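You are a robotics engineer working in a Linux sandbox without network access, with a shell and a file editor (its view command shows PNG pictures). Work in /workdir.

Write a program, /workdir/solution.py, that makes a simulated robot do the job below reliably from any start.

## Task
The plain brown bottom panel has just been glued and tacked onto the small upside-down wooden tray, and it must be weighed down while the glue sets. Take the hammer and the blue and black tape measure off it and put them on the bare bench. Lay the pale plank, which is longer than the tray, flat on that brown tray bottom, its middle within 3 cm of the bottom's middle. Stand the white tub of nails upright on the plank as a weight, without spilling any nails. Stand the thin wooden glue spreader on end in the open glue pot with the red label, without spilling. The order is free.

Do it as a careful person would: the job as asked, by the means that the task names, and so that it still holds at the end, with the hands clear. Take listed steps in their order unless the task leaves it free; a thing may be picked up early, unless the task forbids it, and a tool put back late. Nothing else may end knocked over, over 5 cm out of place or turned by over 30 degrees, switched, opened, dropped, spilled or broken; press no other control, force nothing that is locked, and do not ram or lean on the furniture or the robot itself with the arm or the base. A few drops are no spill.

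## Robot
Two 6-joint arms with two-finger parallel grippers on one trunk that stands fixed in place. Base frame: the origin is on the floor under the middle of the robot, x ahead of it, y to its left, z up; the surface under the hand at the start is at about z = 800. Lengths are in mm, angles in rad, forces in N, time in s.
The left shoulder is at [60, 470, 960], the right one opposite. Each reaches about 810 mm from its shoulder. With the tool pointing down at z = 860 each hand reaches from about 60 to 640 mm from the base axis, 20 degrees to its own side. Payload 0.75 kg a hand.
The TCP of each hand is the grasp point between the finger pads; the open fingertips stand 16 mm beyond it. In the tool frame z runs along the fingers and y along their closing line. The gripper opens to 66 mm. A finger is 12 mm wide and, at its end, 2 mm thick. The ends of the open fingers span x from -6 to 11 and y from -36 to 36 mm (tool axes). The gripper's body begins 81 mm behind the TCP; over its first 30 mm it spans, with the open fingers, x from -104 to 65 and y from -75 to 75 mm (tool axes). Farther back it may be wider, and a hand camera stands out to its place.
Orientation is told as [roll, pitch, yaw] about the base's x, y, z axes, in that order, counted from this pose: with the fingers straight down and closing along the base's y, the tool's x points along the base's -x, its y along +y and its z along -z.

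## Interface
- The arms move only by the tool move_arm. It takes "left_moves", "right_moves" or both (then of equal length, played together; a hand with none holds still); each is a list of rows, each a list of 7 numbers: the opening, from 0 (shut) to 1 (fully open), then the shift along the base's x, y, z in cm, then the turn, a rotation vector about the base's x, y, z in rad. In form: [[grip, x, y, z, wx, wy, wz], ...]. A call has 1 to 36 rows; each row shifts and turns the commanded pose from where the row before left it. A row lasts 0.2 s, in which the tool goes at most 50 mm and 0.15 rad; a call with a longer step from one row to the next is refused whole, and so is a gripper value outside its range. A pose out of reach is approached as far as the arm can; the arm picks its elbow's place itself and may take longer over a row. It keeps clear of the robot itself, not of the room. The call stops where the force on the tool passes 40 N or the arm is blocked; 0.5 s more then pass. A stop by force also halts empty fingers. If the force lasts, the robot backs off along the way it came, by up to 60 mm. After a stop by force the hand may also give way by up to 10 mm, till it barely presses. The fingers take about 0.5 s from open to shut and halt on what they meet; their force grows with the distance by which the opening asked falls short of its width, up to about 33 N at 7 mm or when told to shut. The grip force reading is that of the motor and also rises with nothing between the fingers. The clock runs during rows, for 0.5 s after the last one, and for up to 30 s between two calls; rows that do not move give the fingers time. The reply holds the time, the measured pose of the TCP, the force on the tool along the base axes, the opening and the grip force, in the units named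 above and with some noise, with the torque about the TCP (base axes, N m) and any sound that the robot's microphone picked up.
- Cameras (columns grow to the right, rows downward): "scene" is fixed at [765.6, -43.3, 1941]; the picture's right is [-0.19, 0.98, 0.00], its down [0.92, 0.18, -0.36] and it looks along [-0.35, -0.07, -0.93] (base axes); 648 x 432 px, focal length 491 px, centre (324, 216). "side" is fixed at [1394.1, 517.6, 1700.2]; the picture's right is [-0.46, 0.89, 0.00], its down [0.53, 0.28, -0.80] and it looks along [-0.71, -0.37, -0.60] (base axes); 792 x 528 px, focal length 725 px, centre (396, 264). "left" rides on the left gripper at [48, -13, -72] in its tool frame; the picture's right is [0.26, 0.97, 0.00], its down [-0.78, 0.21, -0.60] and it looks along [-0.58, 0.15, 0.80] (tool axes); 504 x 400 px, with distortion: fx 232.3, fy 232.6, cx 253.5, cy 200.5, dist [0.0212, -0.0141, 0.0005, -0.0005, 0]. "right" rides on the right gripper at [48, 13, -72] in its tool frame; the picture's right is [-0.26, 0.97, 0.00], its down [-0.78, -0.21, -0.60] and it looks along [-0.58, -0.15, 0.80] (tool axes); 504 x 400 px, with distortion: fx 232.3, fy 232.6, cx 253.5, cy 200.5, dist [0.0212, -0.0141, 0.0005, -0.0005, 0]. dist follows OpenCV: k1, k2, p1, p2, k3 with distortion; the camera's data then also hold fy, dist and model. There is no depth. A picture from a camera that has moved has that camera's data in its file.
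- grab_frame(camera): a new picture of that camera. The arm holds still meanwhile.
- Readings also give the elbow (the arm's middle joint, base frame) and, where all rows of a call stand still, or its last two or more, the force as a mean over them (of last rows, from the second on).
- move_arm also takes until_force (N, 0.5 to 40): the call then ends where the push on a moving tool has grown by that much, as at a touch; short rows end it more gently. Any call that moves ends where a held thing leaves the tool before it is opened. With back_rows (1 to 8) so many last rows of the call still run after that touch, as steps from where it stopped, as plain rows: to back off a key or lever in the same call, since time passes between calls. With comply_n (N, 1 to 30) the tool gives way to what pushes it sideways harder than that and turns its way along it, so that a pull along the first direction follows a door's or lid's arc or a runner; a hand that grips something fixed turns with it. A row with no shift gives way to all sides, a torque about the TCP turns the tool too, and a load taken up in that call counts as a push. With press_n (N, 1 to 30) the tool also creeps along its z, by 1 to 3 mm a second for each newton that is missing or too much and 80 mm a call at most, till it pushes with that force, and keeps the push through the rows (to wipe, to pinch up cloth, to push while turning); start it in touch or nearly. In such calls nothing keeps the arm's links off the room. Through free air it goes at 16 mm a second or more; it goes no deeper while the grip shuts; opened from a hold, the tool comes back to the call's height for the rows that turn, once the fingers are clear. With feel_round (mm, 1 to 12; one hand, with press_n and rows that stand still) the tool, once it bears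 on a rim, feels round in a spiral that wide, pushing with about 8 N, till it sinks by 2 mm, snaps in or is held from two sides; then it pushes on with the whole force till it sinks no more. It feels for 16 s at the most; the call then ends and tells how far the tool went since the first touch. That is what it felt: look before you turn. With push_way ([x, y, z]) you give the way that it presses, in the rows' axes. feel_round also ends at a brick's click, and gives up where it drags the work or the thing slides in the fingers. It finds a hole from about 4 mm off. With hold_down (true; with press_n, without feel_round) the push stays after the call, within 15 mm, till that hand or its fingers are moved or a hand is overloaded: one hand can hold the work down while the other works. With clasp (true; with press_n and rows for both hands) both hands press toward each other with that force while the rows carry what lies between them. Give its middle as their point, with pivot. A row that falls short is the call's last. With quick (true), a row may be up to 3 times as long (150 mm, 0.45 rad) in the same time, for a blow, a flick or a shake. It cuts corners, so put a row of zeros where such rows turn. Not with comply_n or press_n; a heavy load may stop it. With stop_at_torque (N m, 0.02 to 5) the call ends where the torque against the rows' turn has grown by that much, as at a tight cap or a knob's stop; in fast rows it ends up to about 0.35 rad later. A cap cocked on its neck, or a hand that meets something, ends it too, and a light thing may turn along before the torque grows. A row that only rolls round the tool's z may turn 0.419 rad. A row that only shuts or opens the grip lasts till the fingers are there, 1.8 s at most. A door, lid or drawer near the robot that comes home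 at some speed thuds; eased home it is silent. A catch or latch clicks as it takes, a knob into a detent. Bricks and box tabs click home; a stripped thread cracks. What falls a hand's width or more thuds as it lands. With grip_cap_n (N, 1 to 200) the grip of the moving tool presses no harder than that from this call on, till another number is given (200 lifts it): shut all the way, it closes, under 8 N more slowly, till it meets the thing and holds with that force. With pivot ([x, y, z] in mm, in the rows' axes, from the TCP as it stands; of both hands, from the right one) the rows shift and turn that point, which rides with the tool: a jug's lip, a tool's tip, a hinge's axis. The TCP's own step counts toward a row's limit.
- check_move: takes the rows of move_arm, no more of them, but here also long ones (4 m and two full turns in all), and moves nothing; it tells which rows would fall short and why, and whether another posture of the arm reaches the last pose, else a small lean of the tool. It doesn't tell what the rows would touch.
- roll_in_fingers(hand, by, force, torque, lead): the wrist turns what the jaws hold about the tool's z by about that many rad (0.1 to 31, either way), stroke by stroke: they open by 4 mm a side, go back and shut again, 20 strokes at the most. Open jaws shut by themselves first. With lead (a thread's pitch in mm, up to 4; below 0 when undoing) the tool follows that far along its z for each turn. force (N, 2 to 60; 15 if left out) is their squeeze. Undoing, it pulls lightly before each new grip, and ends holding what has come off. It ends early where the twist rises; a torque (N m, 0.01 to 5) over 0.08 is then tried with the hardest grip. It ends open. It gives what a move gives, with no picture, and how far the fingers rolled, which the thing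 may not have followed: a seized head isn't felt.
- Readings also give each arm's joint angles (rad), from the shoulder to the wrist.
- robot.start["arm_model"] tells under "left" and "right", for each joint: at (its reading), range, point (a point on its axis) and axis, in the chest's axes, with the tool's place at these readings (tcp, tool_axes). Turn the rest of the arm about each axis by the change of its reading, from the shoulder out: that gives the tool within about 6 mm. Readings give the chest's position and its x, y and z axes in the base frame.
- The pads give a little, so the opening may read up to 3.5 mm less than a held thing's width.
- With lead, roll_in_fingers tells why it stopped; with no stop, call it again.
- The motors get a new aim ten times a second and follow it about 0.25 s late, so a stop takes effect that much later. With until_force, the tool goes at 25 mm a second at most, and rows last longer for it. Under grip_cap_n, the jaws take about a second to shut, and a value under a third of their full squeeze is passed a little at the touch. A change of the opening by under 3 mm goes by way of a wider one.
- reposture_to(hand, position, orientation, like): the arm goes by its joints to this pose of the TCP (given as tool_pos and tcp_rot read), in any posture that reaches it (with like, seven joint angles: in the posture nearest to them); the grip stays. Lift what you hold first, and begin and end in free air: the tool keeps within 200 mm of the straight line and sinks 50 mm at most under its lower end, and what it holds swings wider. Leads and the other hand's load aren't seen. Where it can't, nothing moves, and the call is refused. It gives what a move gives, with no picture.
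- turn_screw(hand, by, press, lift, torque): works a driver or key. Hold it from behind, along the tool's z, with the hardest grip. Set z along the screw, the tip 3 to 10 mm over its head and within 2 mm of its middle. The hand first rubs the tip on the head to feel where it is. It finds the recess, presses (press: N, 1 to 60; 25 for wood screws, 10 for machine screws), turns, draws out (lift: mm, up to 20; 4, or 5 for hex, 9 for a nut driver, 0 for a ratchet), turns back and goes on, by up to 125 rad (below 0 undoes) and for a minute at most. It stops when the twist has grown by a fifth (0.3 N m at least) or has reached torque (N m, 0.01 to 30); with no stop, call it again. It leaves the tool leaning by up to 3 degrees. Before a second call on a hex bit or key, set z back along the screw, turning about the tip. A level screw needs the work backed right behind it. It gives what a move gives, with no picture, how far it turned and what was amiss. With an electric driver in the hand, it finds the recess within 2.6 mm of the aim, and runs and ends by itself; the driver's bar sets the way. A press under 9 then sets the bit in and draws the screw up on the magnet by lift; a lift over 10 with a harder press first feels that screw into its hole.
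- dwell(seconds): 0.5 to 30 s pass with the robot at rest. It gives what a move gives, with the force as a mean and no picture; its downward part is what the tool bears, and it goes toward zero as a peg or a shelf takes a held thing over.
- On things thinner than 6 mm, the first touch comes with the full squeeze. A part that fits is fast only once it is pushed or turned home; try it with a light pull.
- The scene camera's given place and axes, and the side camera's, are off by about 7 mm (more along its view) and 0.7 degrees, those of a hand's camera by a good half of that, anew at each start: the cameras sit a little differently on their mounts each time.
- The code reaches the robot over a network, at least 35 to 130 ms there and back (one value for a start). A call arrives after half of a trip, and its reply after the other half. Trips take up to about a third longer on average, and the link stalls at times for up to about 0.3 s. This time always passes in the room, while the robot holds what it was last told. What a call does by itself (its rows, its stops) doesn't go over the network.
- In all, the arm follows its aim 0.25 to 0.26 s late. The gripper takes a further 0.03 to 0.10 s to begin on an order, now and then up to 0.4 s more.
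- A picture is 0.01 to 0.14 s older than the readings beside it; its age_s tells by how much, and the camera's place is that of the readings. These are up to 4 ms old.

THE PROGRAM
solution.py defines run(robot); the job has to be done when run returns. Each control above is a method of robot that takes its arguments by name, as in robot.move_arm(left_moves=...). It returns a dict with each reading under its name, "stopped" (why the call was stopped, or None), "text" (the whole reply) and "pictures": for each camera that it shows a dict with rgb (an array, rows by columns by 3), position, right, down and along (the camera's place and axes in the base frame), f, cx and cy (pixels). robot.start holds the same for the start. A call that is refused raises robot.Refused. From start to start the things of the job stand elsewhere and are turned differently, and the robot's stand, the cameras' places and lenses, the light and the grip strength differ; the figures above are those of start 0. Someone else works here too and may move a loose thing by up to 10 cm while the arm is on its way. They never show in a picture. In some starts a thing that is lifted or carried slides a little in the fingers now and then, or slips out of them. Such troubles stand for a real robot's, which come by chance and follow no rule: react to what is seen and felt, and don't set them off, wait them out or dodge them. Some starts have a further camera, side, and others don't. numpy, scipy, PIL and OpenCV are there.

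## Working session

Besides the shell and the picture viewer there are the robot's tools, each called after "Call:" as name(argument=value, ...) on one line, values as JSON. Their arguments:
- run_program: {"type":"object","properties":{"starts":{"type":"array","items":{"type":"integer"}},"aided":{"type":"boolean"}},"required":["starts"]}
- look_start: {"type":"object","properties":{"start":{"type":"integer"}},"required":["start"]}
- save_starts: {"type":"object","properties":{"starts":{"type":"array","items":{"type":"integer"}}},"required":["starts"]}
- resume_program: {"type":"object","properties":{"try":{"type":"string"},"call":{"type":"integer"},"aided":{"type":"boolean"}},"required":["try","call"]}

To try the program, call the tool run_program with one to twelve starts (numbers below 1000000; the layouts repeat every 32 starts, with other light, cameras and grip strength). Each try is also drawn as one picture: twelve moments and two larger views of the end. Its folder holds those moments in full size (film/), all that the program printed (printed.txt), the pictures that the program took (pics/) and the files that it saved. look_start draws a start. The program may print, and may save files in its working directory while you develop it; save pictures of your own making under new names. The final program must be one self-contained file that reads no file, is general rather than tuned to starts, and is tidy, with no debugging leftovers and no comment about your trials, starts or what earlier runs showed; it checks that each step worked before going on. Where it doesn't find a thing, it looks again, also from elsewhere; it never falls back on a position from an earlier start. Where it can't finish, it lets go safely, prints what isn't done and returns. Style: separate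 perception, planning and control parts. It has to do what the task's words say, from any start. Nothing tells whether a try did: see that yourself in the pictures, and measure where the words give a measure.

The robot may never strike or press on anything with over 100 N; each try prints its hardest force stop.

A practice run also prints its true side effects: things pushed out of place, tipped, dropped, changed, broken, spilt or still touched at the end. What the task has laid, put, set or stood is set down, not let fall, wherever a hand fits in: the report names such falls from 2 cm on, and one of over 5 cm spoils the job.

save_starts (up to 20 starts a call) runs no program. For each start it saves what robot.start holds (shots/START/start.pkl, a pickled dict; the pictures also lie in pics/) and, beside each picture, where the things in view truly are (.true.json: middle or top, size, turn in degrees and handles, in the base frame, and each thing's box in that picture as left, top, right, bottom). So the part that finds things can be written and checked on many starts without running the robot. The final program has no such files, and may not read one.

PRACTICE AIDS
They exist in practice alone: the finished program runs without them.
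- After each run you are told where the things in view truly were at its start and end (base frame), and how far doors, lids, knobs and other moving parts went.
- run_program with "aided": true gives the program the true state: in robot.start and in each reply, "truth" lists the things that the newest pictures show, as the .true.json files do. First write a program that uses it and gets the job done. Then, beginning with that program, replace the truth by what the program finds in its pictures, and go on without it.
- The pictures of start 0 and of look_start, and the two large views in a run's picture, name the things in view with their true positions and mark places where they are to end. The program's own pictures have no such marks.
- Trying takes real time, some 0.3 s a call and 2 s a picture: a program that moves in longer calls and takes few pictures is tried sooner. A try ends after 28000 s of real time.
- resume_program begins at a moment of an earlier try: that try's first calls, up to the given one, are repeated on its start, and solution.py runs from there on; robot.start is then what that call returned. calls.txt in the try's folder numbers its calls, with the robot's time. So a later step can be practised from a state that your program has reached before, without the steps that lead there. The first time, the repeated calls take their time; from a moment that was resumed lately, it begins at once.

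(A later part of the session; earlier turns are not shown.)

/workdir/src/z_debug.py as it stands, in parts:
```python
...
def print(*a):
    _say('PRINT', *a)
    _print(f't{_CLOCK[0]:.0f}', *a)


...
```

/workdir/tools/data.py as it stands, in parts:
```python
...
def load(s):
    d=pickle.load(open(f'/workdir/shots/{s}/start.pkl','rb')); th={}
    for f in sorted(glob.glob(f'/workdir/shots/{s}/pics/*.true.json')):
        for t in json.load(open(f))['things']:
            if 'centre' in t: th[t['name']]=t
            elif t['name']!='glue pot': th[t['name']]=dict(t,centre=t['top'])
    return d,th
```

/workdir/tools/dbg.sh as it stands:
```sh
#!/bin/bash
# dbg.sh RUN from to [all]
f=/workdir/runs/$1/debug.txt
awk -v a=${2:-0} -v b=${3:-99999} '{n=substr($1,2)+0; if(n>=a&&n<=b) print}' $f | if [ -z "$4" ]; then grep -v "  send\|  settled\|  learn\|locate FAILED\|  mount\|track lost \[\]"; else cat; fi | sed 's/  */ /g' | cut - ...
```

```bash
cd /workdir && cat src/c_view.py; grep -n "PLAN\|TAKEN" runs/017_start97/debug.txt | cut -c1-200
```

```text
from b_shapes import *


# ======================================================================================
# Perception
# ======================================================================================

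def sample(image, pixels):
    """Interpolated values of an image at an array of pixels."""
    flat = np.asarray(pixels, np.float32).reshape(-1, 2)
    grid = np.zeros((len(flat) // 1024 + 1, 1024, 2), np.float32)
    grid.reshape(-1, 2)[:len(flat)] = flat
    values = cv2.remap(image, grid, None, cv2.INTER_LINEAR, borderMode=cv2.BORDER_REPLICATE)
    return values.reshape(-1, *image.shape[2:])[:len(flat)].reshape(*pixels.shape[:-1], *image.shape[2:])


def smooth(image, sigma, weights=None):
    if weights is None:
        return cv2.GaussianBlur(image, (0, 0), sigma)
    weights = weights.astype(np.float32).reshape(*weights.shape, *[1] * (image.ndim - 2))
    return smooth(image * weights, sigma) / (smooth(weights, sigma).reshape(weights.shape) + 1e-4)


def level_grid(low, high, step, height=BENCH):
    x, y = np.meshgrid(np.arange(low[0], high[0], step), np.arange(low[1], high[1], step), indexing='ij')
    return np.stack([x, y, np.full(x.shape, height)], -1).astype(float)


class View:
    """A picture with its camera, and what the picture's colours look like beside the bench's."""

    def __init__(self, picture):
        self.rgb = np.array(picture['rgb'])[..., :3]
        self.size = np.array(self.rgb.shape[1::-1])
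        axes = np.array([picture['right'], picture['down'], picture['along']], float).T
        self.pose = frame(Rotation.from_matrix(axes).as_matrix(), picture['position'])
        self.focal = np.array([picture['f'], picture.get('fy', picture['f'])], float)
        self.centre = np.array([picture['cx'], picture['cy']], float) - 0.5
        self.distortion = np.array(picture.get('dist', np.zeros(5)), float)
        self.range = np.inf
        self._blockers = []
        red, green, blue = np.moveaxis(np.log(self.rgb.astype(np.float32) + 10), -1, 0)
        self.tones = np.stack([(red + green + blue) / 3, red - green, (red + green) / 2 - blue], -1)
        self._looks, self._gradients = None, {}

    @property
    def eye(self):
        return self.pose[:3, 3]

    def project(self, points, pose=None):
        """The pixels of points; those beside or behind the camera fall far outside."""
        pose = self.pose if pose is None else pose
        local = (points - pose[:3, 3]) @ pose[:3, :3]
        depth = np.maximum(local[..., 2], 1e-3)
        x, y = np.clip(local[..., 0] / depth, -30, 30), np.clip(local[..., 1] / depth, -30, 30)
        if self.distortion.any():
            k1, k2, p1, p2, k3 = self.distortion
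            square = np.minimum(x * x + y * y, 2.5)
            gain = 1 + square * (k1 + square * (k2 + square * k3))
            x, y = (x * gain + 2 * p1 * x * y + p2 * (square + 2 * x * x),
                    y * gain + 2 * p2 * x * y + p1 * (square + 2 * y * y))
        return np.stack([x, y], -1) * self.focal + self.centre

    def trust(self, place):
        """How much the view counts at a place: not at all beyond the range for which its pose is good."""
        return ramp(length(place - self.eye) / self.range, 1.0, 0.7)

    def frames(self, pixels, margin=2):
        return ((pixels >= margin) & (pixels <= self.size - 1 - margin)).all(-1)

    def block(self, bodies, margin):
        """Note parts of the robot that stand in the picture; they keep their place before the camera."""
        self._blockers += [(body.at(inverse(self.pose)), margin) for body in bodies]

    def sees(self, points, bodies=()):
        """Whether points are in the picture and hidden neither by the robot nor by these bodies."""
        seen = self.frames(self.project(points))
        local = apply(inverse(self.pose), points)
        for body, margin in self._blockers:
            seen[seen] = ~body.hides(local[seen], np.zeros(3), margin)
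        for body in bodies:
            seen[seen] = ~body.hides(points[seen], self.eye, 1.5)
        return seen

    def uncovered(self, bodies, margin):
        """The mask of the pixels that show neither the robot nor these bodies."""
        mask = np.ones(self.size[::-1], np.uint8)
        for body, extra in self._blockers + [(body.at(inverse(self.pose)), 0) for body in bodies]:
            corners = (body.corners[:, None] + (margin + extra) * np.r_[np.eye(3), -np.eye(3)]).reshape(-1, 3)
            pixels = self.project(corners[corners[:, 2] > 3], np.eye(4))
            if len(pixels) > 2:
                cv2.fillConvexPoly(mask, cv2.convexHull(pixels.astype(np.int32)), 0)
        return mask.astype(np.float32)

    def bench_pixels(self):
        """Pixels that most likely show the bench."""
        pixels = self.project(level_grid((320, -900), (1100, 900), 6).reshape(-1, 3))
        pixels = pixels[self.frames(pixels)]
        pixels = pixels[sample(self.tones, pixels)[:, 0] > np.log(85)]
        return pixels if len(pixels) > 200 else level_grid((0, 0), self.size, 8)[..., :2].reshape(-1, 2)

    @property
    def looks(self):
        """For each look that the shapes name, an image of how much each pixel has it."""
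        if self._looks is None:
            bench = self.bench_pixels()
            tones = smooth(self.tones, 0.6) - np.median(sample(self.tones, bench), 0).astype(np.float32)
            plain = (np.abs(smooth(tones, 1.5)) < (0.3, 0.04, 0.11)).all(-1)
            small = cv2.resize(np.dstack([tones * plain[..., None], plain]).astype(np.float32), None,
                               fx=0.125, fy=0.125, interpolation=cv2.INTER_AREA)
            small = cv2.resize(smooth(small, 5), tuple(self.size))
            light, red, yellow = np.moveaxis(tones - small[..., :3] / (small[..., 3:] + 0.02), -1, 0)
            grain = smooth(np.abs(self.tones[..., 0] - smooth(self.tones[..., 0], 1.2)), 1.2)
            grain /= np.median(sample(grain, bench))
            oddness = np.abs(smooth(np.dstack([light / 0.3, red / 0.045, yellow / 0.13]), 1.2)).max(-1)
            self._looks = {
                'brown': ramp(red, 0.015, 0.045) * ramp(yellow, -0.08, -0.02),
                'pale': ramp(light, 0.06, 0.18) * ramp(grain, 2.5, 1.2),
                'red': ramp(smooth(red, 1.5), 0.04, 0.14),
                'grey': ramp(yellow, -0.04, -0.13) * ramp(light, -1.1, -0.8),
                'steel': ramp(yellow, -0.14, -0.26) * ramp(light, -0.15, -0.3) * ramp(red, -0.16, -0.1),
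                'black': np.maximum(ramp(light, -0.35, -0.6), ramp(yellow, -0.35, -0.5)),
                'blue': ramp(yellow, -0.42, -0.6),
                'rough': ramp(grain, 1.3, 2.4),
                'ridge': ramp(light, -0.2, 0.2),
                'whiter': ramp(yellow, 0.0, -0.14) * ramp(light, -0.1, 0.05),
                'odd': ramp(oddness, 0.6, 1.0),
                'flat': ramp(smooth(grain, 2.5), 0.55, 0.35),
                'line': ramp(smooth(light - cv2.morphologyEx(light, cv2.MORPH_OPEN, np.ones((5, 5))), 0.6), 0.03, 0.16)}
        return self._looks

    def gradients(self, sigma):
        """The gradients of the three tones, in units of what the bench's speckle gives."""
        if sigma not in self._gradients:
            tones = smooth(self.tones, sigma)
            both = np.stack([cv2.Sobel(tones, cv2.CV_32F, 1, 0), cv2.Sobel(tones, cv2.CV_32F, 0, 1)])
            bench = self.bench_pixels()
            speckle = np.median(np.abs(np.r_[sample(both[0], bench), sample(both[1], bench)]), 0)
            self._gradients[sigma] = (both / (speckle * (1.0, 1.5, 1.2) + 1e-4)).astype(np.float32)
        return self._gradients[sigma]


class Outline:
    """The edges of a thing that one view should show, in short runs of points."""

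    RUN = 5

    def __init__(self, view, thing, bodies):
        self.view = view
        loops = [(rim, []) for rim in thing.shape.rims]
        for body, placed in zip(thing.shape.bodies, thing.bodies):
            loops.append((body.corners[self._silhouette(placed)], [own for own in thing.bodies if own is not placed]))
        runs = [self._runs(loop, thing.pose, [*bodies, *own]) for loop, own in loops]
        points, normals, seen = (np.concatenate(part) for part in zip(*runs))
        self.points, self.normals = points[seen], normals[seen].astype(np.float32)
        self.weight = seen.mean() * view.trust(thing.middle) if seen.sum() > 1 else 0.0

    def _silhouette(self, body):
        """Which corners of a body outline it, in order."""
        rays = body.corners - self.view.eye
        axes = np.linalg.svd((rays / length(rays)[:, None]).mean(0)[None])[2]
        flat = rays @ axes[1:].T / np.maximum(np.abs(rays @ axes[0]), 1)[:, None]
        return cv2.convexHull(flat.astype(np.float32), returnPoints=False)[:, 0]

    def _runs(self, loop, pose, bodies):
        loop = np.r_[loop, loop[:1]]
        along = np.r_[0, np.cumsum(length(np.diff(loop, axis=0)))]
        stations = np.arange(0, along[-1], 0.5)
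        points = np.stack([np.interp(stations, along, loop[:, axis]) for axis in range(3)], -1)
        pixels = self.view.project(apply(pose, points))
        steps = np.roll(pixels, -1, 0) - pixels
        chosen = np.unique(np.cumsum(np.clip(length(steps) / 2.5, 0.03, 0.18)) // 1, return_index=True)[1]
        chosen = chosen[:len(chosen) // self.RUN * self.RUN].reshape(-1, self.RUN)
        normals = steps[chosen, ::-1] * (1, -1) / (length(steps[chosen])[..., None] + 1e-9)
        seen = self.view.sees(apply(pose, points[chosen.ravel()]), bodies).reshape(chosen.shape).all(1)
        return points[chosen], normals, seen

    def _strength(self, pixels, sigma):
        """The mean gradient across each run, for sets of pixels."""
        gradients = self.view.gradients(sigma)
        return length(sum(sample(gradients[axis], pixels) * self.normals[..., axis, None] for axis in (0, 1)).mean(-2))

    def _scale(self, pose):
        """Pixels to the millimetre, for each run."""
        return self.view.focal[0] / np.maximum((apply(pose, self.points.mean(1)) - self.view.eye) @ self.view.pose[:3, 2], 20)

    def support(self, poses, sigma):
        """For each pose, how strong the picture's edges are there, from 0 to 1."""
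        pixels = self.view.project(apply(poses, self.points.reshape(-1, 3))).reshape(len(poses), -1, self.RUN, 2)
        strength = self._strength(pixels, sigma * (2 if np.median(self._scale(poses[0])) > 1.5 else 1))
        return (strength / (strength + 5)).mean(1)

    def clarity(self, pose):
        """The share of the runs on which an edge stands out from what lies to either side."""
        offsets = np.multiply.outer(np.arange(-12, 13), np.maximum(0.75 * self._scale(pose), 0.5))
        pixels = self.view.project(apply(pose, self.points)) + offsets[..., None, None] * self.normals
        strength = self._strength(pixels, 1.0)
        peak = strength[10:15].max(0)
        return np.mean(ramp(peak, 2, 4) * ramp(peak / (np.median(strength, 0) + 0.7), 1, 2)
                       * ramp(peak / (strength[6:19].max(0) + 1e-6), 0.5, 0.9))


def outlines(views, thing, bodies):
    return [outline for outline in (Outline(view, thing, bodies) for view in views) if outline.weight]


def edge_evidence(views, thing, bodies):
    """How clearly the views show a thing's edges, from 0 to 1, and how many whole outlines that rests on."""
    seen = outlines(views, thing, bodies)
    weight = sum(outline.weight for outline in seen)
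    return sum(outline.weight * outline.clarity(thing.pose) for outline in seen) / (weight + 1e-9), weight


def fit(views, thing, bodies, spread, pivot, stiffness=0.001):
    """Move a thing till its outline lies best on the edges in the views.

    spread gives the range of the search along and about the axes of the pivot.
    """
    random = np.random.default_rng(0)
    spread = np.array(spread, float)
    relative = inverse(pivot) @ thing.pose
    best, scatter = np.zeros(6), np.diag(spread ** 2)
    for stage, sigma in enumerate((2.0, 2.0, 1.0, 1.0, 1.0, 1.0)):
        if stage % 2 == 0:
            seen = outlines(views, thing, bodies)
            if not seen:
                break
        count = 25 * np.count_nonzero(spread) * (3 if stage == 0 else 1)
        steps = np.r_[best[None], random.multivariate_normal(best, scatter, count)]
        poses = pivot @ frame(turn(steps[:, 3:]), steps[:, :3]) @ relative
        supports = np.average([each.support(poses, sigma) for each in seen], 0, [each.weight for each in seen])
        order = np.argsort(stiffness * ((steps / (spread + 1e-9)) ** 2).sum(1) - supports)[:10]
        best = steps[order[0]]
        scatter = (steps[order] - best).T @ (steps[order] - best) / 12 + np.diag((0.03 * spread) ** 2)
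        thing = Thing(thing.shape, poses[order[0]])
    return thing


def fit_resting(views, thing, bodies, reach=3.0):
    """Fit a thing that lies on a level surface."""
    swing = 1.3 * reach / max(thing.shape.radius, 50) if thing.shape.period else 0
    return fit(views, thing, bodies, (reach, reach, 0, 0, 0, swing), thing.pose @ shift(thing.shape.middle))


def likeness(view, thing, bodies):
    """How well the colours at a thing's place agree with its marks; None if they are hidden."""
    total = 0.0
    marks = [(*mark, []) for mark in thing.shape.marks] + [(*mark, thing.bodies) for mark in thing.shape.labels]
    for look, points, weight, own in marks:
        points = apply(thing.pose, points)
        seen = view.sees(points, bodies + own)
        if seen.mean() > 0.15:
            total += weight * sample(view.looks[look], view.project(points[seen])).mean()
        elif weight > 0.5:
            return None
    return total


def change(before, after, points):
    """The share of the points at which two views of a fixed camera differ."""
    tones = smooth(after.tones - before.tones, 0.7)
    tones = sample(tones, after.project(points)) - np.median(tones, (0, 1))
    return ramp(length(tones / (0.12, 0.04, 0.07)), 0.3, 0.9).mean()


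def candidates(view, shape, foot, low, high, count):
    """The poses within a region of the bench at which a shape's marks match the picture best."""
    step = 2.5 if shape is SPREADER else 3.0
    half = int(max(length(points[:, :2]).max() for _, points, _ in shape.marks) / step) + 2
    grid = level_grid(np.array(low) - half * step, np.array(high) + half * step, step, foot)
    size = [cv2.getOptimalDFTSize(n) for n in grid.shape[:2]]
    uncovered = view.uncovered([], 0)
    spectra = []
    for look, points, _ in shape.marks:
        pixels = view.project(grid + points[:, 2].mean() * Z)
        spectra.append(fft.rfft2(sample(view.looks[look] * uncovered, pixels) * view.frames(pixels), size))
    best, best_yaw = np.full(grid.shape[:2], -np.inf), np.zeros(grid.shape[:2])
    for yaw in np.arange(0, shape.period or 1e-3, min(7.5 / shape.radius, 0.15)):
        total = 0
        for spectrum, (_, points, weight) in zip(spectra, shape.marks):
            kernel = np.zeros(size, np.float32)
            cells = np.round(points @ about(Z, yaw).T / -step).astype(int)
            np.add.at(kernel, (cells[:, 0], cells[:, 1]), weight / len(points))
            total = total + spectrum * fft.rfft2(kernel)
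        score = fft.irfft2(total, size)[:grid.shape[0], :grid.shape[1]]
        best_yaw[score > best] = yaw
        best = np.maximum(best, score)
    best, best_yaw, grid = (array[half:-half, half:-half] for array in (best, best_yaw, grid))
    poses = []
    while len(poses) < count and best.max() > 0.15:
        cell = np.unravel_index(best.argmax(), best.shape)
        poses.append(frame(about(Z, best_yaw[cell]), grid[cell]))
        best[length(grid - grid[cell]) < 25] = -np.inf
    return poses
30:[15 t45] PLAN tape measure aside_goal ('right', 2.7, 'tips', array([ 0.,  0., 27.]), 'z', array([ 5.6,  0. , -8.3]), 'direct', True)
53:[34 t107] TAKEN tape measure open 32.2 grip 33.1
84:[56 t140] PLAN hammer aside_goal ('right', 12.5, 'tips', array([  0. , -28. ,   6.4]), 'z', array([-1.6,  7.7, -6.2]), 'direct', True)
107:[75 t183] TAKEN hammer open 22.6 grip 33.1
189:[129 t259] PLAN plank plank_goal ('right', 7.5, 'tips', array([-45.,   0.,   5.]), 'z', array([ 4.7, -0. , -8.8]), 'direct', True)
213:[148 t300] TAKEN plank open 53.4 grip 32.4
242:[169 t340] PLAN nail tub tub_goal ('left', 3.8, 'tips', array([-59.5,  15.9,  27. ]), 'z', array([-0.4, -7.3, -6.8]), 'direct', True)
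264:[186 t369] TAKEN nail tub open 4.6 grip 33.1
294:[208 t408] PLAN glue spreader pot_goal ('left', 1.5, 'tips', array([-42. ,   0. ,   4.9]), 'z', array([ 4.8, -1.2, -8.7]), 'direct', True)
318:[226 t433] TAKEN glue spreader open 13.2 grip 32.8
```

View /workdir/runs/017_start97/film.png

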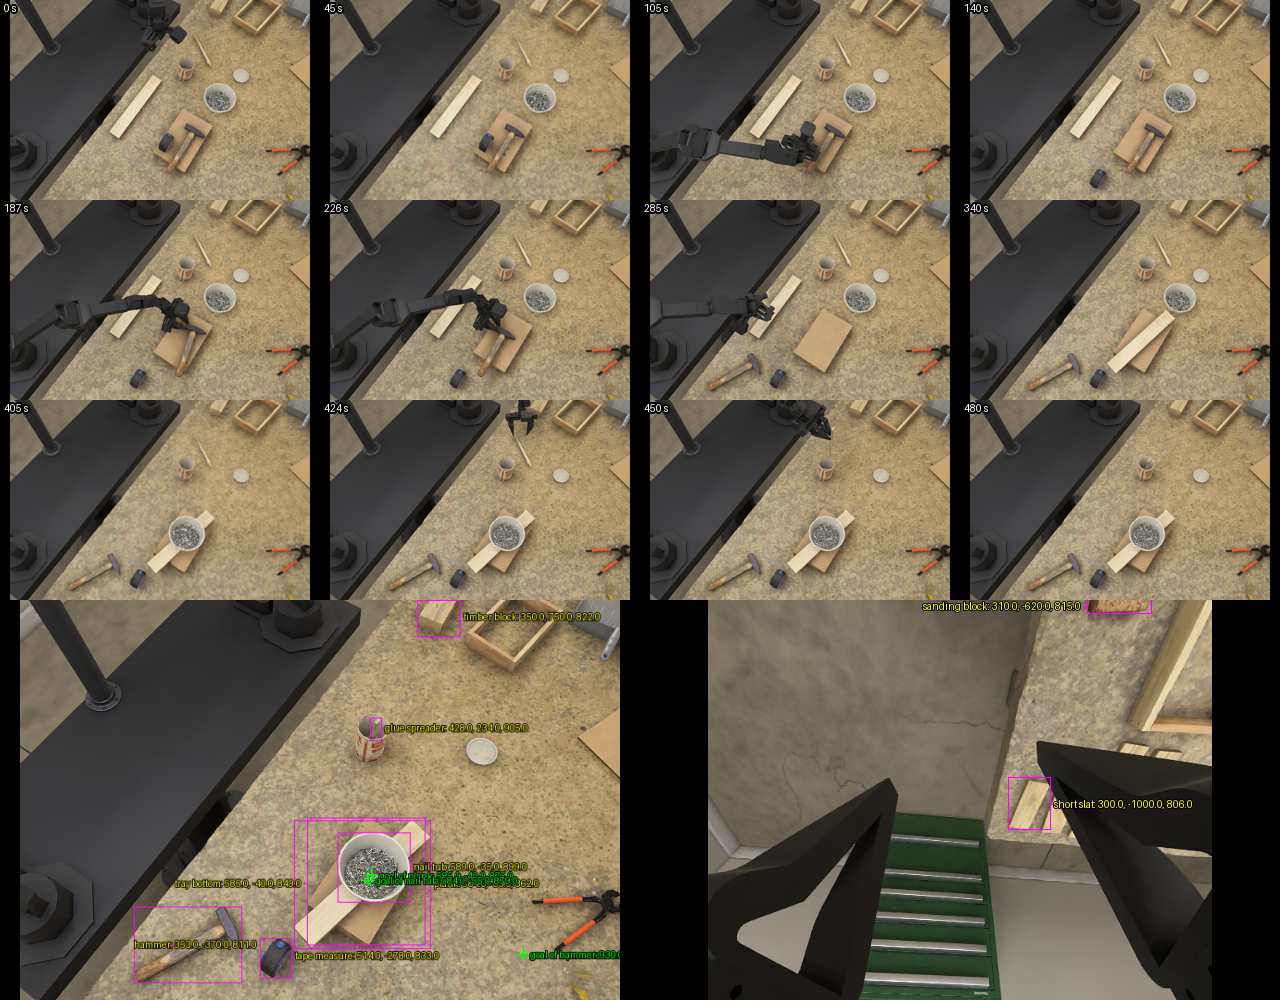

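```bash
cd /workdir && W=200 tools/dbg.sh 017_start97 68 112 all | grep -v "track lost\|learn\|STOPPED"
```

```text
[68 t177] locate FAILED
[70 t179] send r 5 [ 13.8 2.6 -10.4 0. -0.1 -0.1] -> [547.2 2.9 881.6] F [-15.5 -18.9 2.2] open 47.9
[71 t180] send r 2 [ 7.5 2. -7.1 0.1 0.2 0. ] -> [554.3 4.4 874.4] F [-16.4 -20. 2.7] open 47.9
[72 t181] send r 1 [ 5.1 1.4 -3.6 0.1 0.1 0.1] -> [560.1 6.5 871.2] F [-16.9 -20.5 2.1] open 47.9
[72 t181] settled 1.5 1.1
[73 t181] locate FAILED
[75 t183] send r 2 [0. 0. 0. 0. 0. 0.] -> [561.1 5.5 870.9] F [-7.3 -9.3 3. ] open 22.6
[75 t183] TAKEN hammer open 22.6 grip 33.1
[76 t186] send r 10 [-0.5 0.7 51. 0. 0.3 0.2] -> [558.7 2.7 878.9] F [ -0.8 -1.3 -11.2] open 22.5
[77 t187] PRINT Setback: the right arm stopped in row 5 (right hand): the force on the tool passed its limit at 40 N (the readings are from after the stop); the commanded pose is now the measured one
[78 t187] locate FAILED
[78 t187] HELD hammer [623. -84. 870.] -79 tilt 2.7 TRUE [628.0, -80.0, 869.0] yaw 102.0 tilt 3 z [855.0, 884.0] open 22.5
[80 t190] send r 9 [-0.3 0.7 42.9 0.1 0.2 0.2] -> [558.8 3.5 895.1] F [ -3.4 -4.5 -10.7] open 22.5
[80 t190] settled 6 2.9
[81 t194] PRINT Setback: the right arm stopped in row 5 (right hand): the force on the tool passed its limit at 40 N (the readings are from after the stop); the commanded pose is now the measured one
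[82 t194] locate FAILED
[82 t194] HELD hammer [612. -95. 874.] -82 tilt 5.2 TRUE [618.0, -91.0, 874.0] yaw 99.0 tilt 6 z [855.0, 893.0] open 22.5
[84 t197] send r 8 [-0.2 0.6 38.9 0.1 0.2 0.2] -> [553.3 -2.4 902. ] F [ -6.5 -7.3 -10.9] open 22.5
[85 t199] PRINT Setback: the right arm stopped in row 2 (right hand): the force on the tool passed its limit at 40 N (the readings are from after the stop); the commanded pose is now the measured one
[86 t199] locate FAILED
[86 t199] HELD hammer [611. -97. 879.] -82 tilt 6.0 TRUE [617.0, -94.0, 878.0] yaw 99.0 tilt 6 z [858.0, 898.0] open 22.5
[88 t202] send r 8 [-0.2 0.6 36.8 0.1 0.2 0.2] -> [552.1 -5.8 903.1] F [ -8.7 -10.8 -8.8] open 22.5
[89 t203] send r 2 [ 0.6 0.3 -6.4 1.3 -1.1 -0.1] -> [552.2 -3.9 895.5] F [18.9 24.2 -4.7] open 22.5
[89 t203] settled 6 1.7
[90 t206] PRINT Setback: the right arm stopped in row 5 (right hand): the force on the tool passed its limit at 40 N (the readings are from after the stop); the commanded pose is now the measured one
[91 t206] locate FAILED
[91 t206] HELD hammer [ 598. -109. 874.] -86 tilt 7.1 TRUE [603.0, -106.0, 873.0] yaw 95.0 tilt 8 z [851.0, 896.0] open 22.5
[93 t209] send r 9 [-0.2 0.7 42.4 0.1 0.2 0.2] -> [545.3 -13. 902.6] F [-0.4 -2.1 -9.4] open 22.5
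[93 t209] settled 6 6.0
[94 t212] PRINT Setback: the right arm stopped in row 4 (right hand): the force on the tool passed its limit at 40 N (the readings are from after the stop); the commanded pose is now the measured one
[95 t212] locate FAILED
[95 t212] HELD hammer [ 591. -116. 879.] -86 tilt 9.9 TRUE [596.0, -112.0, 880.0] yaw 94.0 tilt 8 z [855.0, 906.0] open 22.5
[96 t212] PRINT Setback: the place for the hammer cannot be made sure of
[97 t214] send r 2 [0. 0. 0. 0. 0. 0.] -> [539.7 -18.6 885.3] F [-15.4 -19.8 -4.3] open 22.5
[98 t216] send r 10 [-0.2 0.9 50. 0.1 0.2 0.2] -> [541.6 -17.6 925.2] F [-10.5 -13. -9.7] open 22.5
[99 t218] send r 5 [ -1.7 -1.5 -15.8 1. -0.5 -0.3] -> [538.6 -19. 899. ] F [22.7 29.3 -4.9] open 22.5
[100 t219] PRINT Setback: the right arm stopped in row 2 (right hand): the force on the tool passed its limit at 40 N (the readings are from after the stop); the commanded pose is now the measured one
[101 t219] locate FAILED
[101 t219] HELD hammer [ 589. -115. 891.] -86 tilt 11.1 TRUE [594.0, -112.0, 893.0] yaw 94.0 tilt 9 z [866.0, 920.0] open 22.5
[103 t222] send r 8 [-0.1 0.7 36.9 0.1 0.1 0.2] -> [538.1 -18.8 926.4] F [-15.4 -19.5 -8. ] open 22.5
[104 t224] send r 5 [ -0.3 -0.3 -17. 0.6 -0.5 0. ] -> [537.1 -19.5 904.2] F [15.2 19.1 -2.8] open 22.5
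[104 t224] settled 6 5.2
[105 t226] PRINT Setback: the right arm stopped in row 4 (right hand): the force on the tool passed its limit at 40 N (the readings are from after the stop); the commanded pose is now the measured one
[106 t226] locate FAILED
[106 t226] HELD hammer [ 581. -123. 879.] -87 tilt 13.0 TRUE [586.0, -120.0, 881.0] yaw 94.0 tilt 10 z [852.0, 911.0] open 22.5
[108 t229] send r 10 [-0.2 0.8 49.4 0.1 0.2 0.2] -> [531.2 -26.2 916.9] F [ -9.5 -11.6 -9.5] open 22.5
[109 t230] send r 2 [-0.4 0.1 -7.7 1.3 -0.7 0. ] -> [530.3 -25.4 902.1] F [21.7 28.4 -4.3] open 22.5
[110 t232] send r 2 [ 0.4 -0.3 7.1 0.5 -0.7 0.1] -> [530.5 -25.7 899.7] F [ 8.7 11. -9.2] open 22.5
[110 t232] settled 6 9.5
[111 t237] send r 21 [-179.7 -241.7 5.3 2.7 -16.3 -29.5] -> [ 353.9 -261. 937.3] F [ 8.5 11.9 -9.2] open 22.5
[112 t239] send r 7 [ -3.1 -1.7 -36.8 0.1 3.1 -0.5] -> [ 351.2 -262.8 913.8] F [-0.6 1.8 3.5] open 22.5
[112 t239] settled 6 14.1
```

```bash
cd /workdir && grep "PLAN\|TAKEN\|PRINT" runs/017_start90/debug.txt | cut -c1-170; grep "PLAN\|TAKEN\|PRINT" runs/017_start85/debug.txt | cut -c1-170
```

```text
[20 t57] PLAN tape measure aside_goal ('right', 3.0, 'tips', array([ 0.,  0., 27.]), 'z', array([ 4.7, -0. , -8.8]), 'direct', True)
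[39 t112] TAKEN tape measure open 31.6 grip 33.1
[63 t144] PLAN hammer aside_goal ('left', 8.2, 'tips', array([  0., -28.,   6.]), 'z', array([ 2.8,  6.6, -6.9]), 'direct', True)
[84 t182] TAKEN hammer open 22.7 grip 33.0
[86 t186] PRINT Setback: the left arm stopped in row 5 (left hand): the force on the tool passed its limit at 40 N (the readings are from after the stop); the commanded p
[91 t192] PRINT Setback: the left arm stopped in row 2 (left hand): the force on the tool passed its limit at 40 N (the readings are from after the stop); the commanded p
[95 t197] PRINT Setback: the left arm stopped in row 4 (left hand): the force on the tool passed its limit at 40 N (the readings are from after the stop); the commanded p
[118 t226] PLAN plank plank_goal ('right', 7.7, 'tips', array([ 0. ,  0. , 11.3]), 'z', array([ 4.7, -1.8, -8.7]), 'direct', True)
[135 t268] TAKEN plank open 55.4 grip 32.4
[158 t303] PLAN nail tub tub_goal ('left', 2.8, 'tips', array([-43.5,  43.5,  27. ]), 'z', array([ 5.7,  3.4, -7.5]), 'direct', True)
[174 t329] PRINT Setback: the left hand fell short of its aim
[180 t343] PLAN nail tub tub_goal ('left', 2.7, 'tips', array([-43.5,  43.5,  27. ]), 'z', array([ 5.7,  3.4, -7.5]), 'direct', True)
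[198 t371] TAKEN nail tub open 3.2 grip 33.3
[220 t407] PLAN nail tub tub_goal ('right', 0.4, 'tips', array([-59.5, -15.9,  27. ]), 'z', array([ 1.1,  3.8, -9.2]), 'direct', True)
[239 t438] TAKEN nail tub open 3.4 grip 33.4
[260 t468] PLAN glue spreader pot_goal ('left', 3.3, 'tips', array([-42. ,   0. ,   2.5]), 'z', array([  0.,   0., -10.]), 'direct', True)
[267 t481] PRINT Setback: not where it was: glue spreader
[273 t493] PLAN glue spreader pot_goal ('left', 2.2, 'tips', array([-78.,   0.,   5.]), 'z', array([ 5. ,  0. , -8.7]), 'direct', True)
[291 t516] TAKEN glue spreader open 13.3 grip 32.9
[316 t554] PRINT cpu 182 calls 317
[16 t45] PLAN tape measure aside_goal ('right', 1.8, 'tips', array([ 0.,  0., 27.]), 'z', array([ 3.4, -0. , -9.4]), 'direct', True)
[35 t104] TAKEN tape measure open 31.7 grip 33.2
[47 t120] PRINT Setback: the right arm stopped in row 4 (right hand): the force on the tool passed its limit at 40 N (the readings are from after the stop); the commanded
[58 t132] PRINT Setback: the right arm stopped in row 2 (right hand): the force on the tool passed its limit at 42 N (the readings are from after the stop); the commanded
[69 t148] PLAN hammer aside_goal ('right', 6.2, 'tips', array([26. ,  0. ,  7.6]), 'z', array([-5.3,  1.9, -8.2]), 'direct', True)
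[89 t200] TAKEN hammer open 25.9 grip 33.2
[110 t231] PLAN nail tub aside_goal ('left', 2.4, 'tips', array([ 0. , 61.6, 27. ]), 'z', array([ 0. , -2.2, -9.8]), 'direct', True)
[127 t260] TAKEN nail tub open 3.2 grip 32.8
[150 t290] PLAN plank plank_goal ('right', 3.5, 'tips', array([0., 0., 5.]), 'z', array([ 4.7, -0. , -8.8]), 'direct', True)
[168 t320] TAKEN plank open 53.4 grip 32.9
[170 t324] PRINT Setback: the plank slipped out of the fingers
[171 t325] PRINT Setback: the right arm stopped in row 1 (right hand): the held thing left the tool; the commanded pose is now the measured one
[184 t364] PLAN plank plank_goal ('right', 3.5, 'tips', array([ 0.,  0., 10.]), 'z', array([ 5.6,  0. , -8.3]), 'direct', True)
[201 t390] TAKEN plank open 53.4 grip 33.0
[225 t430] PLAN nail tub tub_goal ('left', 1.1, 'tips', array([-53.3,  30.8,  27. ]), 'z', array([ 0.1, -4. , -9.2]), 'direct', True)
[243 t456] TAKEN nail tub open 3.7 grip 32.8
[267 t496] PLAN glue spreader pot_goal ('left', 1.1, 'tips', array([-42.,   0.,   5.]), 'z', array([ 5. ,  0. , -8.7]), 'direct', True)
[286 t524] TAKEN glue spreader open 13.5 grip 33.0
[313 t573] PRINT cpu 172 calls 314
```

```bash
cd /workdir && W=200 tools/dbg.sh 017_start85 35 62 all | grep -v "track lost\|learn\|STOPPED"; echo; W=200 tools/dbg.sh 017_start90 158 178 all | grep -v "track lost\|learn\|STOPPED"
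```

```text
[35 t104] send r 2 [0. 0. 0. 0. 0. 0.] -> [458.6 -86.9 890. ] F [-15. -11.4 0.8] open 31.7
[35 t104] TAKEN tape measure open 31.7 grip 33.2
[36 t106] send r 8 [ 0.1 -0.4 46.6 -0.1 -0. -0. ] -> [457.9 -87.6 912.2] F [ -3.8 -3.3 -10.1] open 31.7
[36 t106] settled 6 3.4
[37 t109] send r 9 [ -42.4 -140.7 0.9 2.3 -2.2 0.1] -> [ 416.4 -225.7 922.6] F [16.6 6.5 -3.4] open 31.7
[38 t111] send r 2 [ -1.1 -2.9 -10.5 -0.5 -0. -0.2] -> [ 413.9 -229.3 914.5] F [14.8 6.9 -4.3] open 31.7
[38 t111] settled 6 2.7
[39 t112] send r 5 [ 1.4 1.1 -50.2 -0.6 0.2 -0.1] -> [ 416.7 -229.5 880. ] F [ 2.8 -0.5 3.7] open 31.7
[40 t114] send r 2 [ -1.4 0.8 -15.2 -0.8 1.8 0.2] -> [ 415.4 -229.1 867.5] F [-10.6 -6.4 4.7] open 31.7
[40 t114] settled 6 2.7
[41 t114] HELD tape meas [ 414. -221. 860.] 92 tilt 0.5 TRUE [416.0, -223.0, 834.0] yaw 91.0 tilt 0 z [800.0, 867.0] open 31.7
[43 t116] send r 1 [-0.4 -0.1 -3.1 0. 0.4 -0.1] -> [ 416.2 -228.3 867.8] F [-4.6 -3.4 13. ] open 31.7
[44 t116] send r 1 [-0.9 -0.4 -3. -0.4 0.3 -0.1] -> [ 416.4 -228.3 867.7] F [-12.1 -9.7 12.9] open 31.7
[45 t117] send r 1 [-1.1 -0.4 -2.9 -0.3 0.3 0.2] -> [ 416.5 -228.3 867.7] F [-2.4 -6.4 19.1] open 31.5
[45 t117] settled 2.5 3.1
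[46 t118] send r 2 [ -1.3 -0.3 -11. -0.3 0.3 0.2] -> [ 417.6 -226.9 867.5] F [-4.7 -8.1 31.4] open 31.3
[47 t120] PRINT Setback: the right arm stopped in row 4 (right hand): the force on the tool passed its limit at 40 N (the readings are from after the stop); the commanded pose is now the measured one
[48 t120] send r 2 [0. 0. 0. 0. 0. 0.] -> [ 419. -225.6 867.1] F [-3.7 -2.4 -2. ] open 31.4
[49 t123] send r 7 [ 0.1 -0.4 41.9 -0.1 -0. -0. ] -> [ 415.7 -227.5 893. ] F [ -0.9 1.4 -11.6] open 31.4
[49 t123] settled 6 4.3
[50 t124] send r 2 [ -0.5 -0.8 -28.6 0.2 -0.7 -0. ] -> [ 419.8 -226.3 884.4] F [2.4 2.8 3.1] open 31.4
[51 t126] send r 5 [ -4.7 -2.3 -19.7 -1.1 2.2 0.1] -> [ 415.8 -228.7 867.8] F [4.1 0.6 7.5] open 31.4
[51 t126] settled 6 2.9
[52 t126] HELD tape meas [ 415. -221. 860.] 91 tilt 0.7 TRUE [416.0, -224.0, 834.0] yaw 92.0 tilt 1 z [800.0, 868.0] open 31.4
[54 t128] send r 1 [-0.6 -0.2 -3. -0.2 0.6 0. ] -> [ 415.8 -228.7 867.7] F [-10.5 -4.8 5. ] open 31.4
[55 t129] send r 1 [-0.6 0.1 -2.8 -0.3 0.5 0. ] -> [ 415.8 -228.7 867.6] F [-10.4 -5.7 10. ] open 31.3
[56 t130] send r 1 [-0.6 0.1 -2.7 -0.3 0.3 0.2] -> [ 416. -228.6 867.5] F [-12.5 -9.1 13.4] open 31.3
[56 t130] settled 2.5 2.8
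[57 t131] send r 2 [ -0.8 0. -10.8 -0.3 0.1 0.1] -> [ 416.9 -227.8 867.3] F [-12. -9.9 26.3] open 31.3
[58 t132] PRINT Setback: the right arm stopped in row 2 (right hand): the force on the tool passed its limit at 42 N (the readings are from after the stop); the commanded pose is now the measured one
[59 t133] send r 1 [-0. 0.1 -8.1 0. 0. 0. ] -> [ 420.7 -224.5 865.9] F [-1.1 -0.2 7.8] open 31.3
[60 t134] send r 2 [ -1.1 -0.2 -15.3 -0.1 0.4 0.1] -> [ 423.6 -222.5 865. ] F [-4.6 -3.6 24.2] open 31.8
[61 t134] send r 1 [ 0. 0. -3. 0. 0. 0.] -> [ 423.8 -222.3 865. ] F [-6.2 -6. 28.2] open 31.8
[62 t135] send r 1 [ 0. 0. -3. 0. 0. 0.] -> [ 424.7 -221.6 865. ] F [-4.9 -5.9 32.2] open 31.8

[158 t303] PLAN nail tub tub_goal ('left', 2.8, 'tips', array([-43.5, 43.5, 27. ]), 'z', array([ 5.7, 3.4, -7.5]), 'direct', True)
[159 t315] send l 27 [ 379. -555.4 -157.2 22.5 -22.2 -24.8] -> [518.7 209.7 972.4] F [-12.6 13.1 -0.6] open 66.0
[159 t315] settled 6 3.1
[162 t318] send l 5 [ 0.7 -0.2 -89.4 -1.4 -0.5 -0. ] -> [521.3 202.7 886.8] F [ 0.6 -2.3 5. ] open 66.0
[163 t319] send l 1 [-0.5 4.5 -4.5 0.3 0.7 0.6] -> [520.9 207.2 881.8] F [-1.1 0.3 5.1] open 66.0
[163 t319] settled 6 0.5
[166 t322] send l 2 [0. 0. 0. 0. 0. 0.] -> [521. 207.4 879.9] F [-1.4 0.7 4.3] open 26.0
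[167 t323] send l 2 [ 9.8 7.2 -9.5 0. 0. 0.2] -> [527.1 214.8 871.5] F [-14.2 9.1 5.8] open 25.8
[168 t324] send l 1 [ 3.8 -0.1 -1.2 -0.3 -0.2 -0.3] -> [531.2 215.6 871.2] F [-14.3 9. 6.6] open 25.8
[168 t324] settled 2.5 1.3
[171 t326] send l 5 [ 13. 6.7 -17.4 0. 0. 0.1] -> [544.8 220.8 857.1] F [-12.3 8.3 5.6] open 25.7
[172 t327] send l 2 [ 4.9 5. -11.2 0.1 0.3 0.4] -> [553.1 220.7 855.6] F [-9.3 6.4 8.2] open 25.8
[173 t328] send l 2 [ 0.1 6.9 -14.2 0.5 1.2 0.4] -> [555.7 221. 854.5] F [-14. 2.4 23.9] open 26.1
[174 t329] send l 2 [ -2.5 6.6 -13.1 1.1 1.5 0.2] -> [556. 221.4 853.8] F [-20.9 4.4 30.9] open 26.2
[174 t329] PRINT Setback: the left hand fell short of its aim
[175 t330] send l 2 [0. 0. 0. 0. 0. 0.] -> [556.3 221.6 853.6] F [-15.3 0. 30.8] open 26.1
[176 t333] send l 11 [ 0.5 -0.9 80.8 -0.1 -0. -0.5] -> [545.9 244.6 867.9] F [-0.6 0.3 -8.8] open 26.1
[177 t335] send l 8 [ 10.7 -22.2 44.9 -4.2 -6.7 -1.2] -> [558.4 223. 910.7] F [ 2.9 -2. -7.9] open 26.1
[177 t335] settled 6 3.9
[178 t341] send l 28 [-414.7 540.3 209.6 -23.6 23. 24.9] -> [ 137.4 769.7 1143.8] F [ 4.3 13.7 7.6] open 26.1
```

```bash
cd /workdir && W=200 tools/dbg.sh 017_start85 166 185 all | grep -v "learn\|STOPPED"; cat runs/017_start85/printed.txt | tail -5; ls runs/017_start85/
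```

```text
[166 t318] locate FAILED
[167 t318] track lost [] ['tray [505. -20. 826.] 89', 'plank [274. -75. 810.] 90', 'nail tub [370. 365. 827.] 0', 'tape meas [ 423. -211. 834.] 86', 'hammer [ 524. -347. 812.] -98', 'glue pot [285. 22
[168 t320] send r 2 [0. 0. 0. 0. 0. 0.] -> [273.8 -83.4 818. ] F [-6.1 -7.7 3. ] open 53.4
[168 t320] TAKEN plank open 53.4 grip 32.9
[169 t322] send r 7 [ 0.4 -0.9 42. -0.3 -0.1 -0. ] -> [271.2 -88. 841.3] F [ -1.4 0.1 -11.4] open 53.4
[169 t322] settled 6 5.3
[170 t324] PRINT Setback: the plank slipped out of the fingers
[171 t325] PRINT Setback: the right arm stopped in row 1 (right hand): the held thing left the tool; the commanded pose is now the measured one
[172 t332] send r 31 [-141. -689.2 212.7 -27.2 -7. 16.7] -> [ 133.5 -769.6 1112.9] F [ 1. -0.8 -7.3] open 0.0
[173 t333] send r 2 [-3.5 -0.4 7. -3. -0.3 -0.3] -> [ 129.8 -770.7 1121. ] F [ 1.3 -3.8 -2.9] open 0.0
[173 t333] settled 6 1.2
[174 t333] track lost ['plank'] ['tray [505. -20. 826.] 89', 'plank [271. -78. 810.] 90', 'nail tub [370. 365. 827.] 0', 'tape meas [ 423. -211. 834.] 86', 'hammer [ 524. -347. 812.] -98', 'glue pot [
[174 t333] find ['plank [264. -77. 810.] 94']
[175 t341] send l 14 [ 209.4 -303.8 -56.1 -0.4 0.1 -69.2] -> [ 332.1 470.4 1068.9] F [11.9 1.1 7.1] open 66.2
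[175 t341] settled 6 2.4
[177 t345] send l 12 [ -1.4 -72.1 31. 1.5 0.5 -68.9] -> [ 326.5 400.1 1101.8] F [ -9.3 2.5 -10.4] open 66.2
[177 t345] settled 6 4.0
[179 t351] send l 22 [-205.3 376.7 19.3 -0.6 -0.5 137.3] -> [ 132.5 766. 1119. ] F [ -1.8 -11. -10.4] open 66.2
[179 t351] settled 6 4.8
[180 t354] send r 14 [200. 302.3 -54.9 0.4 0.2 68.9] -> [ 331.2 -470.7 1073.5] F [12.3 -2. 7.4] open 66.1
[180 t354] settled 6 3.8
[182 t358] send r 12 [-2.4 70.9 27.5 1.3 0.1 68.8] -> [ 326.7 -397.5 1102.1] F [-10.9 -3.4 -9.7] open 66.1
[182 t358] settled 6 4.6
[184 t364] send r 22 [-194.7 -373.7 19. -1.7 1.9 -137.1] -> [ 132.9 -768.8 1119.1] F [ -2.7 12.5 -10.1] open 66.1
[184 t364] settled 6 3.3
[184 t364] find ['plank [264. -77. 810.] 94']
[184 t364] PLAN plank plank_goal ('right', 3.5, 'tips', array([ 0., 0., 10.]), 'z', array([ 5.6, 0. , -8.3]), 'direct', True)
[185 t375] send r 30 [ 130.3 666. -169.5 12.3 -37. 158.8] -> [ 266.6 -110.2 957.7] F [2.5 0.5 6.4] open 66.1
[185 t375] settled 6 5.7
t120 Setback: the right arm stopped in row 4 (right hand): the force on the tool passed its limit at 40 N (the readings are from after the stop); the commanded pose is now the measured one
t132 Setback: the right arm stopped in row 2 (right hand): the force on the tool passed its limit at 42 N (the readings are from after the stop); the commanded pose is now the measured one
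t324 Setback: the plank slipped out of the fingers
t325 Setback: the right arm stopped in row 1 (right hand): the held thing left the tool; the commanded pose is now the measured one
t573 cpu 172 calls 314
calls.txt
debug.txt
film
film.png
log.pkl
pics
printed.txt
solution.py
```

```bash
cd /workdir && cat tools/runlog.py tools/over.py | head -80; python3 - <<'E'
import pickle
L,S=pickle.load(open('runs/017_start90/log.pkl','rb'))
last=None
for i in range(155,200):
    for t in L[i][2].get('truth',[]):
        if t['name']=='nail tub':
            k=(t.get('centre'),t.get('tilt'))
            if k!=last: print(i,L[i][0],k)
            last=k
E
grep "track lost" runs/017_start90/debug.txt | awk '{n=substr($1,2)+0; if(n>=155&&n<=200) print}' | grep -o "^\[[0-9]* \|'nail tub[^']*'" | paste - - 
```

```text
from det0 import *
from i_job import *
np.set_printoptions(suppress=True,linewidth=190,precision=1)
ALL=[shape for shapes in SHAPES.values() for shape in shapes]+[SPREADER_IN_POT]
TNAME={'tray':'tray bottom'}
class Run:
    def __init__(s,name):
        s.name=name; s.dir='/workdir/runs/'+name
        s.log,s.states=pickle.load(open(s.dir+'/log.pkl','rb'))
        if int(name[:3])<=14:
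            for st in s.states:
                st['things']={n:(i-(i>3),p) for n,(i,p) in st['things'].items()}
                if st.get('load'): st['load']=(st['load'][0]-(st['load'][0]>3),st['load'][1])
        f=sorted((x for x in glob.glob(s.dir+'/pics/*.png') if '/000_' not in x),key=lambda x:int(os.path.basename(x).split('_')[0]))
        s.files={st['call']:x for st,x in zip(s.states,f)}; s.state={st['call']:st for st in s.states}
    def view(s,call):
        st=s.state[call]; p=dict(s.log[call][2]['pictures'][st['camera']]); p['rgb']=cv2.imread(s.files[call])[...,::-1]
        v=View(p); v.pose=st['pose']; v.range=st.get('range',550 if st['camera']!='scene' else np.inf); v._blockers=[(Solid(c,pl),m) for c,pl,m in st['blockers']]
        return v
    def things(s,call): return {n:Thing(ALL[i],p) for n,(i,p) in s.state[call]['things'].items()}
    def truth(s,call): return {t['name']:t for t in s.log[call][2].get('truth',[]) if 'centre' in t}
KEY={v:k for k,v in NAMES.items()}; MINE={k:SH[k].name for k in SH}
def to_map(r):
    """planar similarity truth->map from the first survey"""
    c=[s['call'] for s in r.states if s['camera']=='scene'][1]; T=r.things(c); tr={}
    for s in r.states[:6]: tr.update(r.truth(s['call']))
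    A=[];B=[]
    for n in ('tray bottom','plank','nail tub','glue pot','tape measure','hammer'):
        m=MINE[KEY[n]]
        if n in tr and m in T:
            b=apply(T[m].pose,[T[m].shape.middle])[0,:2]
            if length(b-tr[n]['centre'][:2])<40: A.append(tr[n]['centre'][:2]); B.append(b)
    A=np.array(A)@(1,1j);B=np.array(B)@(1,1j); a,b=A-A.mean(),B-B.mean(); k=(np.vdot(a,b)+1e4)/(np.vdot(a,a)+1e4)
    return lambda p:(lambda z:np.array([z.real,z.imag]))(k*(p[0]+1j*p[1]-A.mean())+B.mean()), np.angle(k)
def true_things(r):
    """for each state the true resting things in the map frame"""
    f,dy=to_map(r); last={}; out={}; hs=r.things([s['call'] for s in r.states if s['camera']=='scene'][1]).get('hammer')
    for s in r.states:
        tr=r.truth(s['call']); fresh=set()
        for n,t in tr.items():
            if n not in KEY: continue
            k=KEY[n]; sh=hs.shape if k=='hammer' and hs else SH[k]; foot=t['foot_top_z'][0] if k!='tray' else 800
            rest=[h for h in (800,852,872) if abs(foot-h)<3]
            if not rest or t['tilt']>2: last.pop(sh.name,None); continue
            R=about(Z,np.radians(t['yaw'])+dy+(np.pi if k in('hammer','spreader') else 0))
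            p=np.r_[f(t['centre']),0]-R@sh.middle; p[2]=rest[0]
            last[sh.name]=Thing(sh,frame(R,p)); fresh.add(sh.name)
        out[s['call']]=(dict(last),fresh)
    return out
"""over.py out cols scale RUN:call ... : logged views with the logged things' outlines"""
from runlog import *
def draw(v,things,col=(0,0,255),k=2,im=None):
    if im is None: im=cv2.resize(np.ascontiguousarray(v.rgb[...,::-1]),None,fx=k,fy=k,interpolation=cv2.INTER_CUBIC)
    for t in things:
        o=Outline(v,t,[b for u in things if u is not t for b in u.bodies if b.high[2]>min(c.low[2] for c in t.bodies)+3])
        for p in v.project(apply(t.pose,o.points.reshape(-1,3))): cv2.circle(im,tuple(((p+.5)*k).astype(int)),1,col,-1)
    return im
if __name__=='__main__':
    ims=[];R={}
    for a in sys.argv[4:]:
        n,c=a.split(':'); r=R.setdefault(n,Run(n)); v=r.view(int(c)); ims.append(draw(v,list(r.things(int(c)).values())))
    mont(ims,int(sys.argv[2]),'/workdir/view/'+sys.argv[1],float(sys.argv[3]),labels=sys.argv[4:])
155 move_arm ([605.0, 185.0, 827.0], 0)
167 move_arm ([606.0, 185.0, 827.0], 0)
168 move_arm ([609.0, 184.0, 827.0], 0)
171 move_arm ([613.0, 184.0, 826.0], 0)
172 move_arm ([621.0, 183.0, 826.0], 0)
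173 move_arm ([623.0, 184.0, 826.0], 0)
174 move_arm ([623.0, 184.0, 825.0], 0)
175 move_arm ([624.0, 184.0, 825.0], 0)
176 move_arm ([590.0, 187.0, 827.0], 0)
198 move_arm ([586.0, 185.0, 832.0], 5)
199 move_arm ([581.0, 188.0, 844.0], 3)
[158 	'nail tub [603. 186. 827.] 0'
[161 	'nail tub [605. 188. 827.] 0'
[165 	'nail tub [604. 187. 827.] 0'
[170 	'nail tub [604. 187. 827.] 0'
[180 	'nail tub [589. 188. 827.] 0'
[183 	'nail tub [590. 190. 827.] 0'
[187 	'nail tub [589. 189. 827.] 0'
[192 	'nail tub [589. 189. 827.] 0'
[197 	'nail tub [589. 189. 827.] 0'
```

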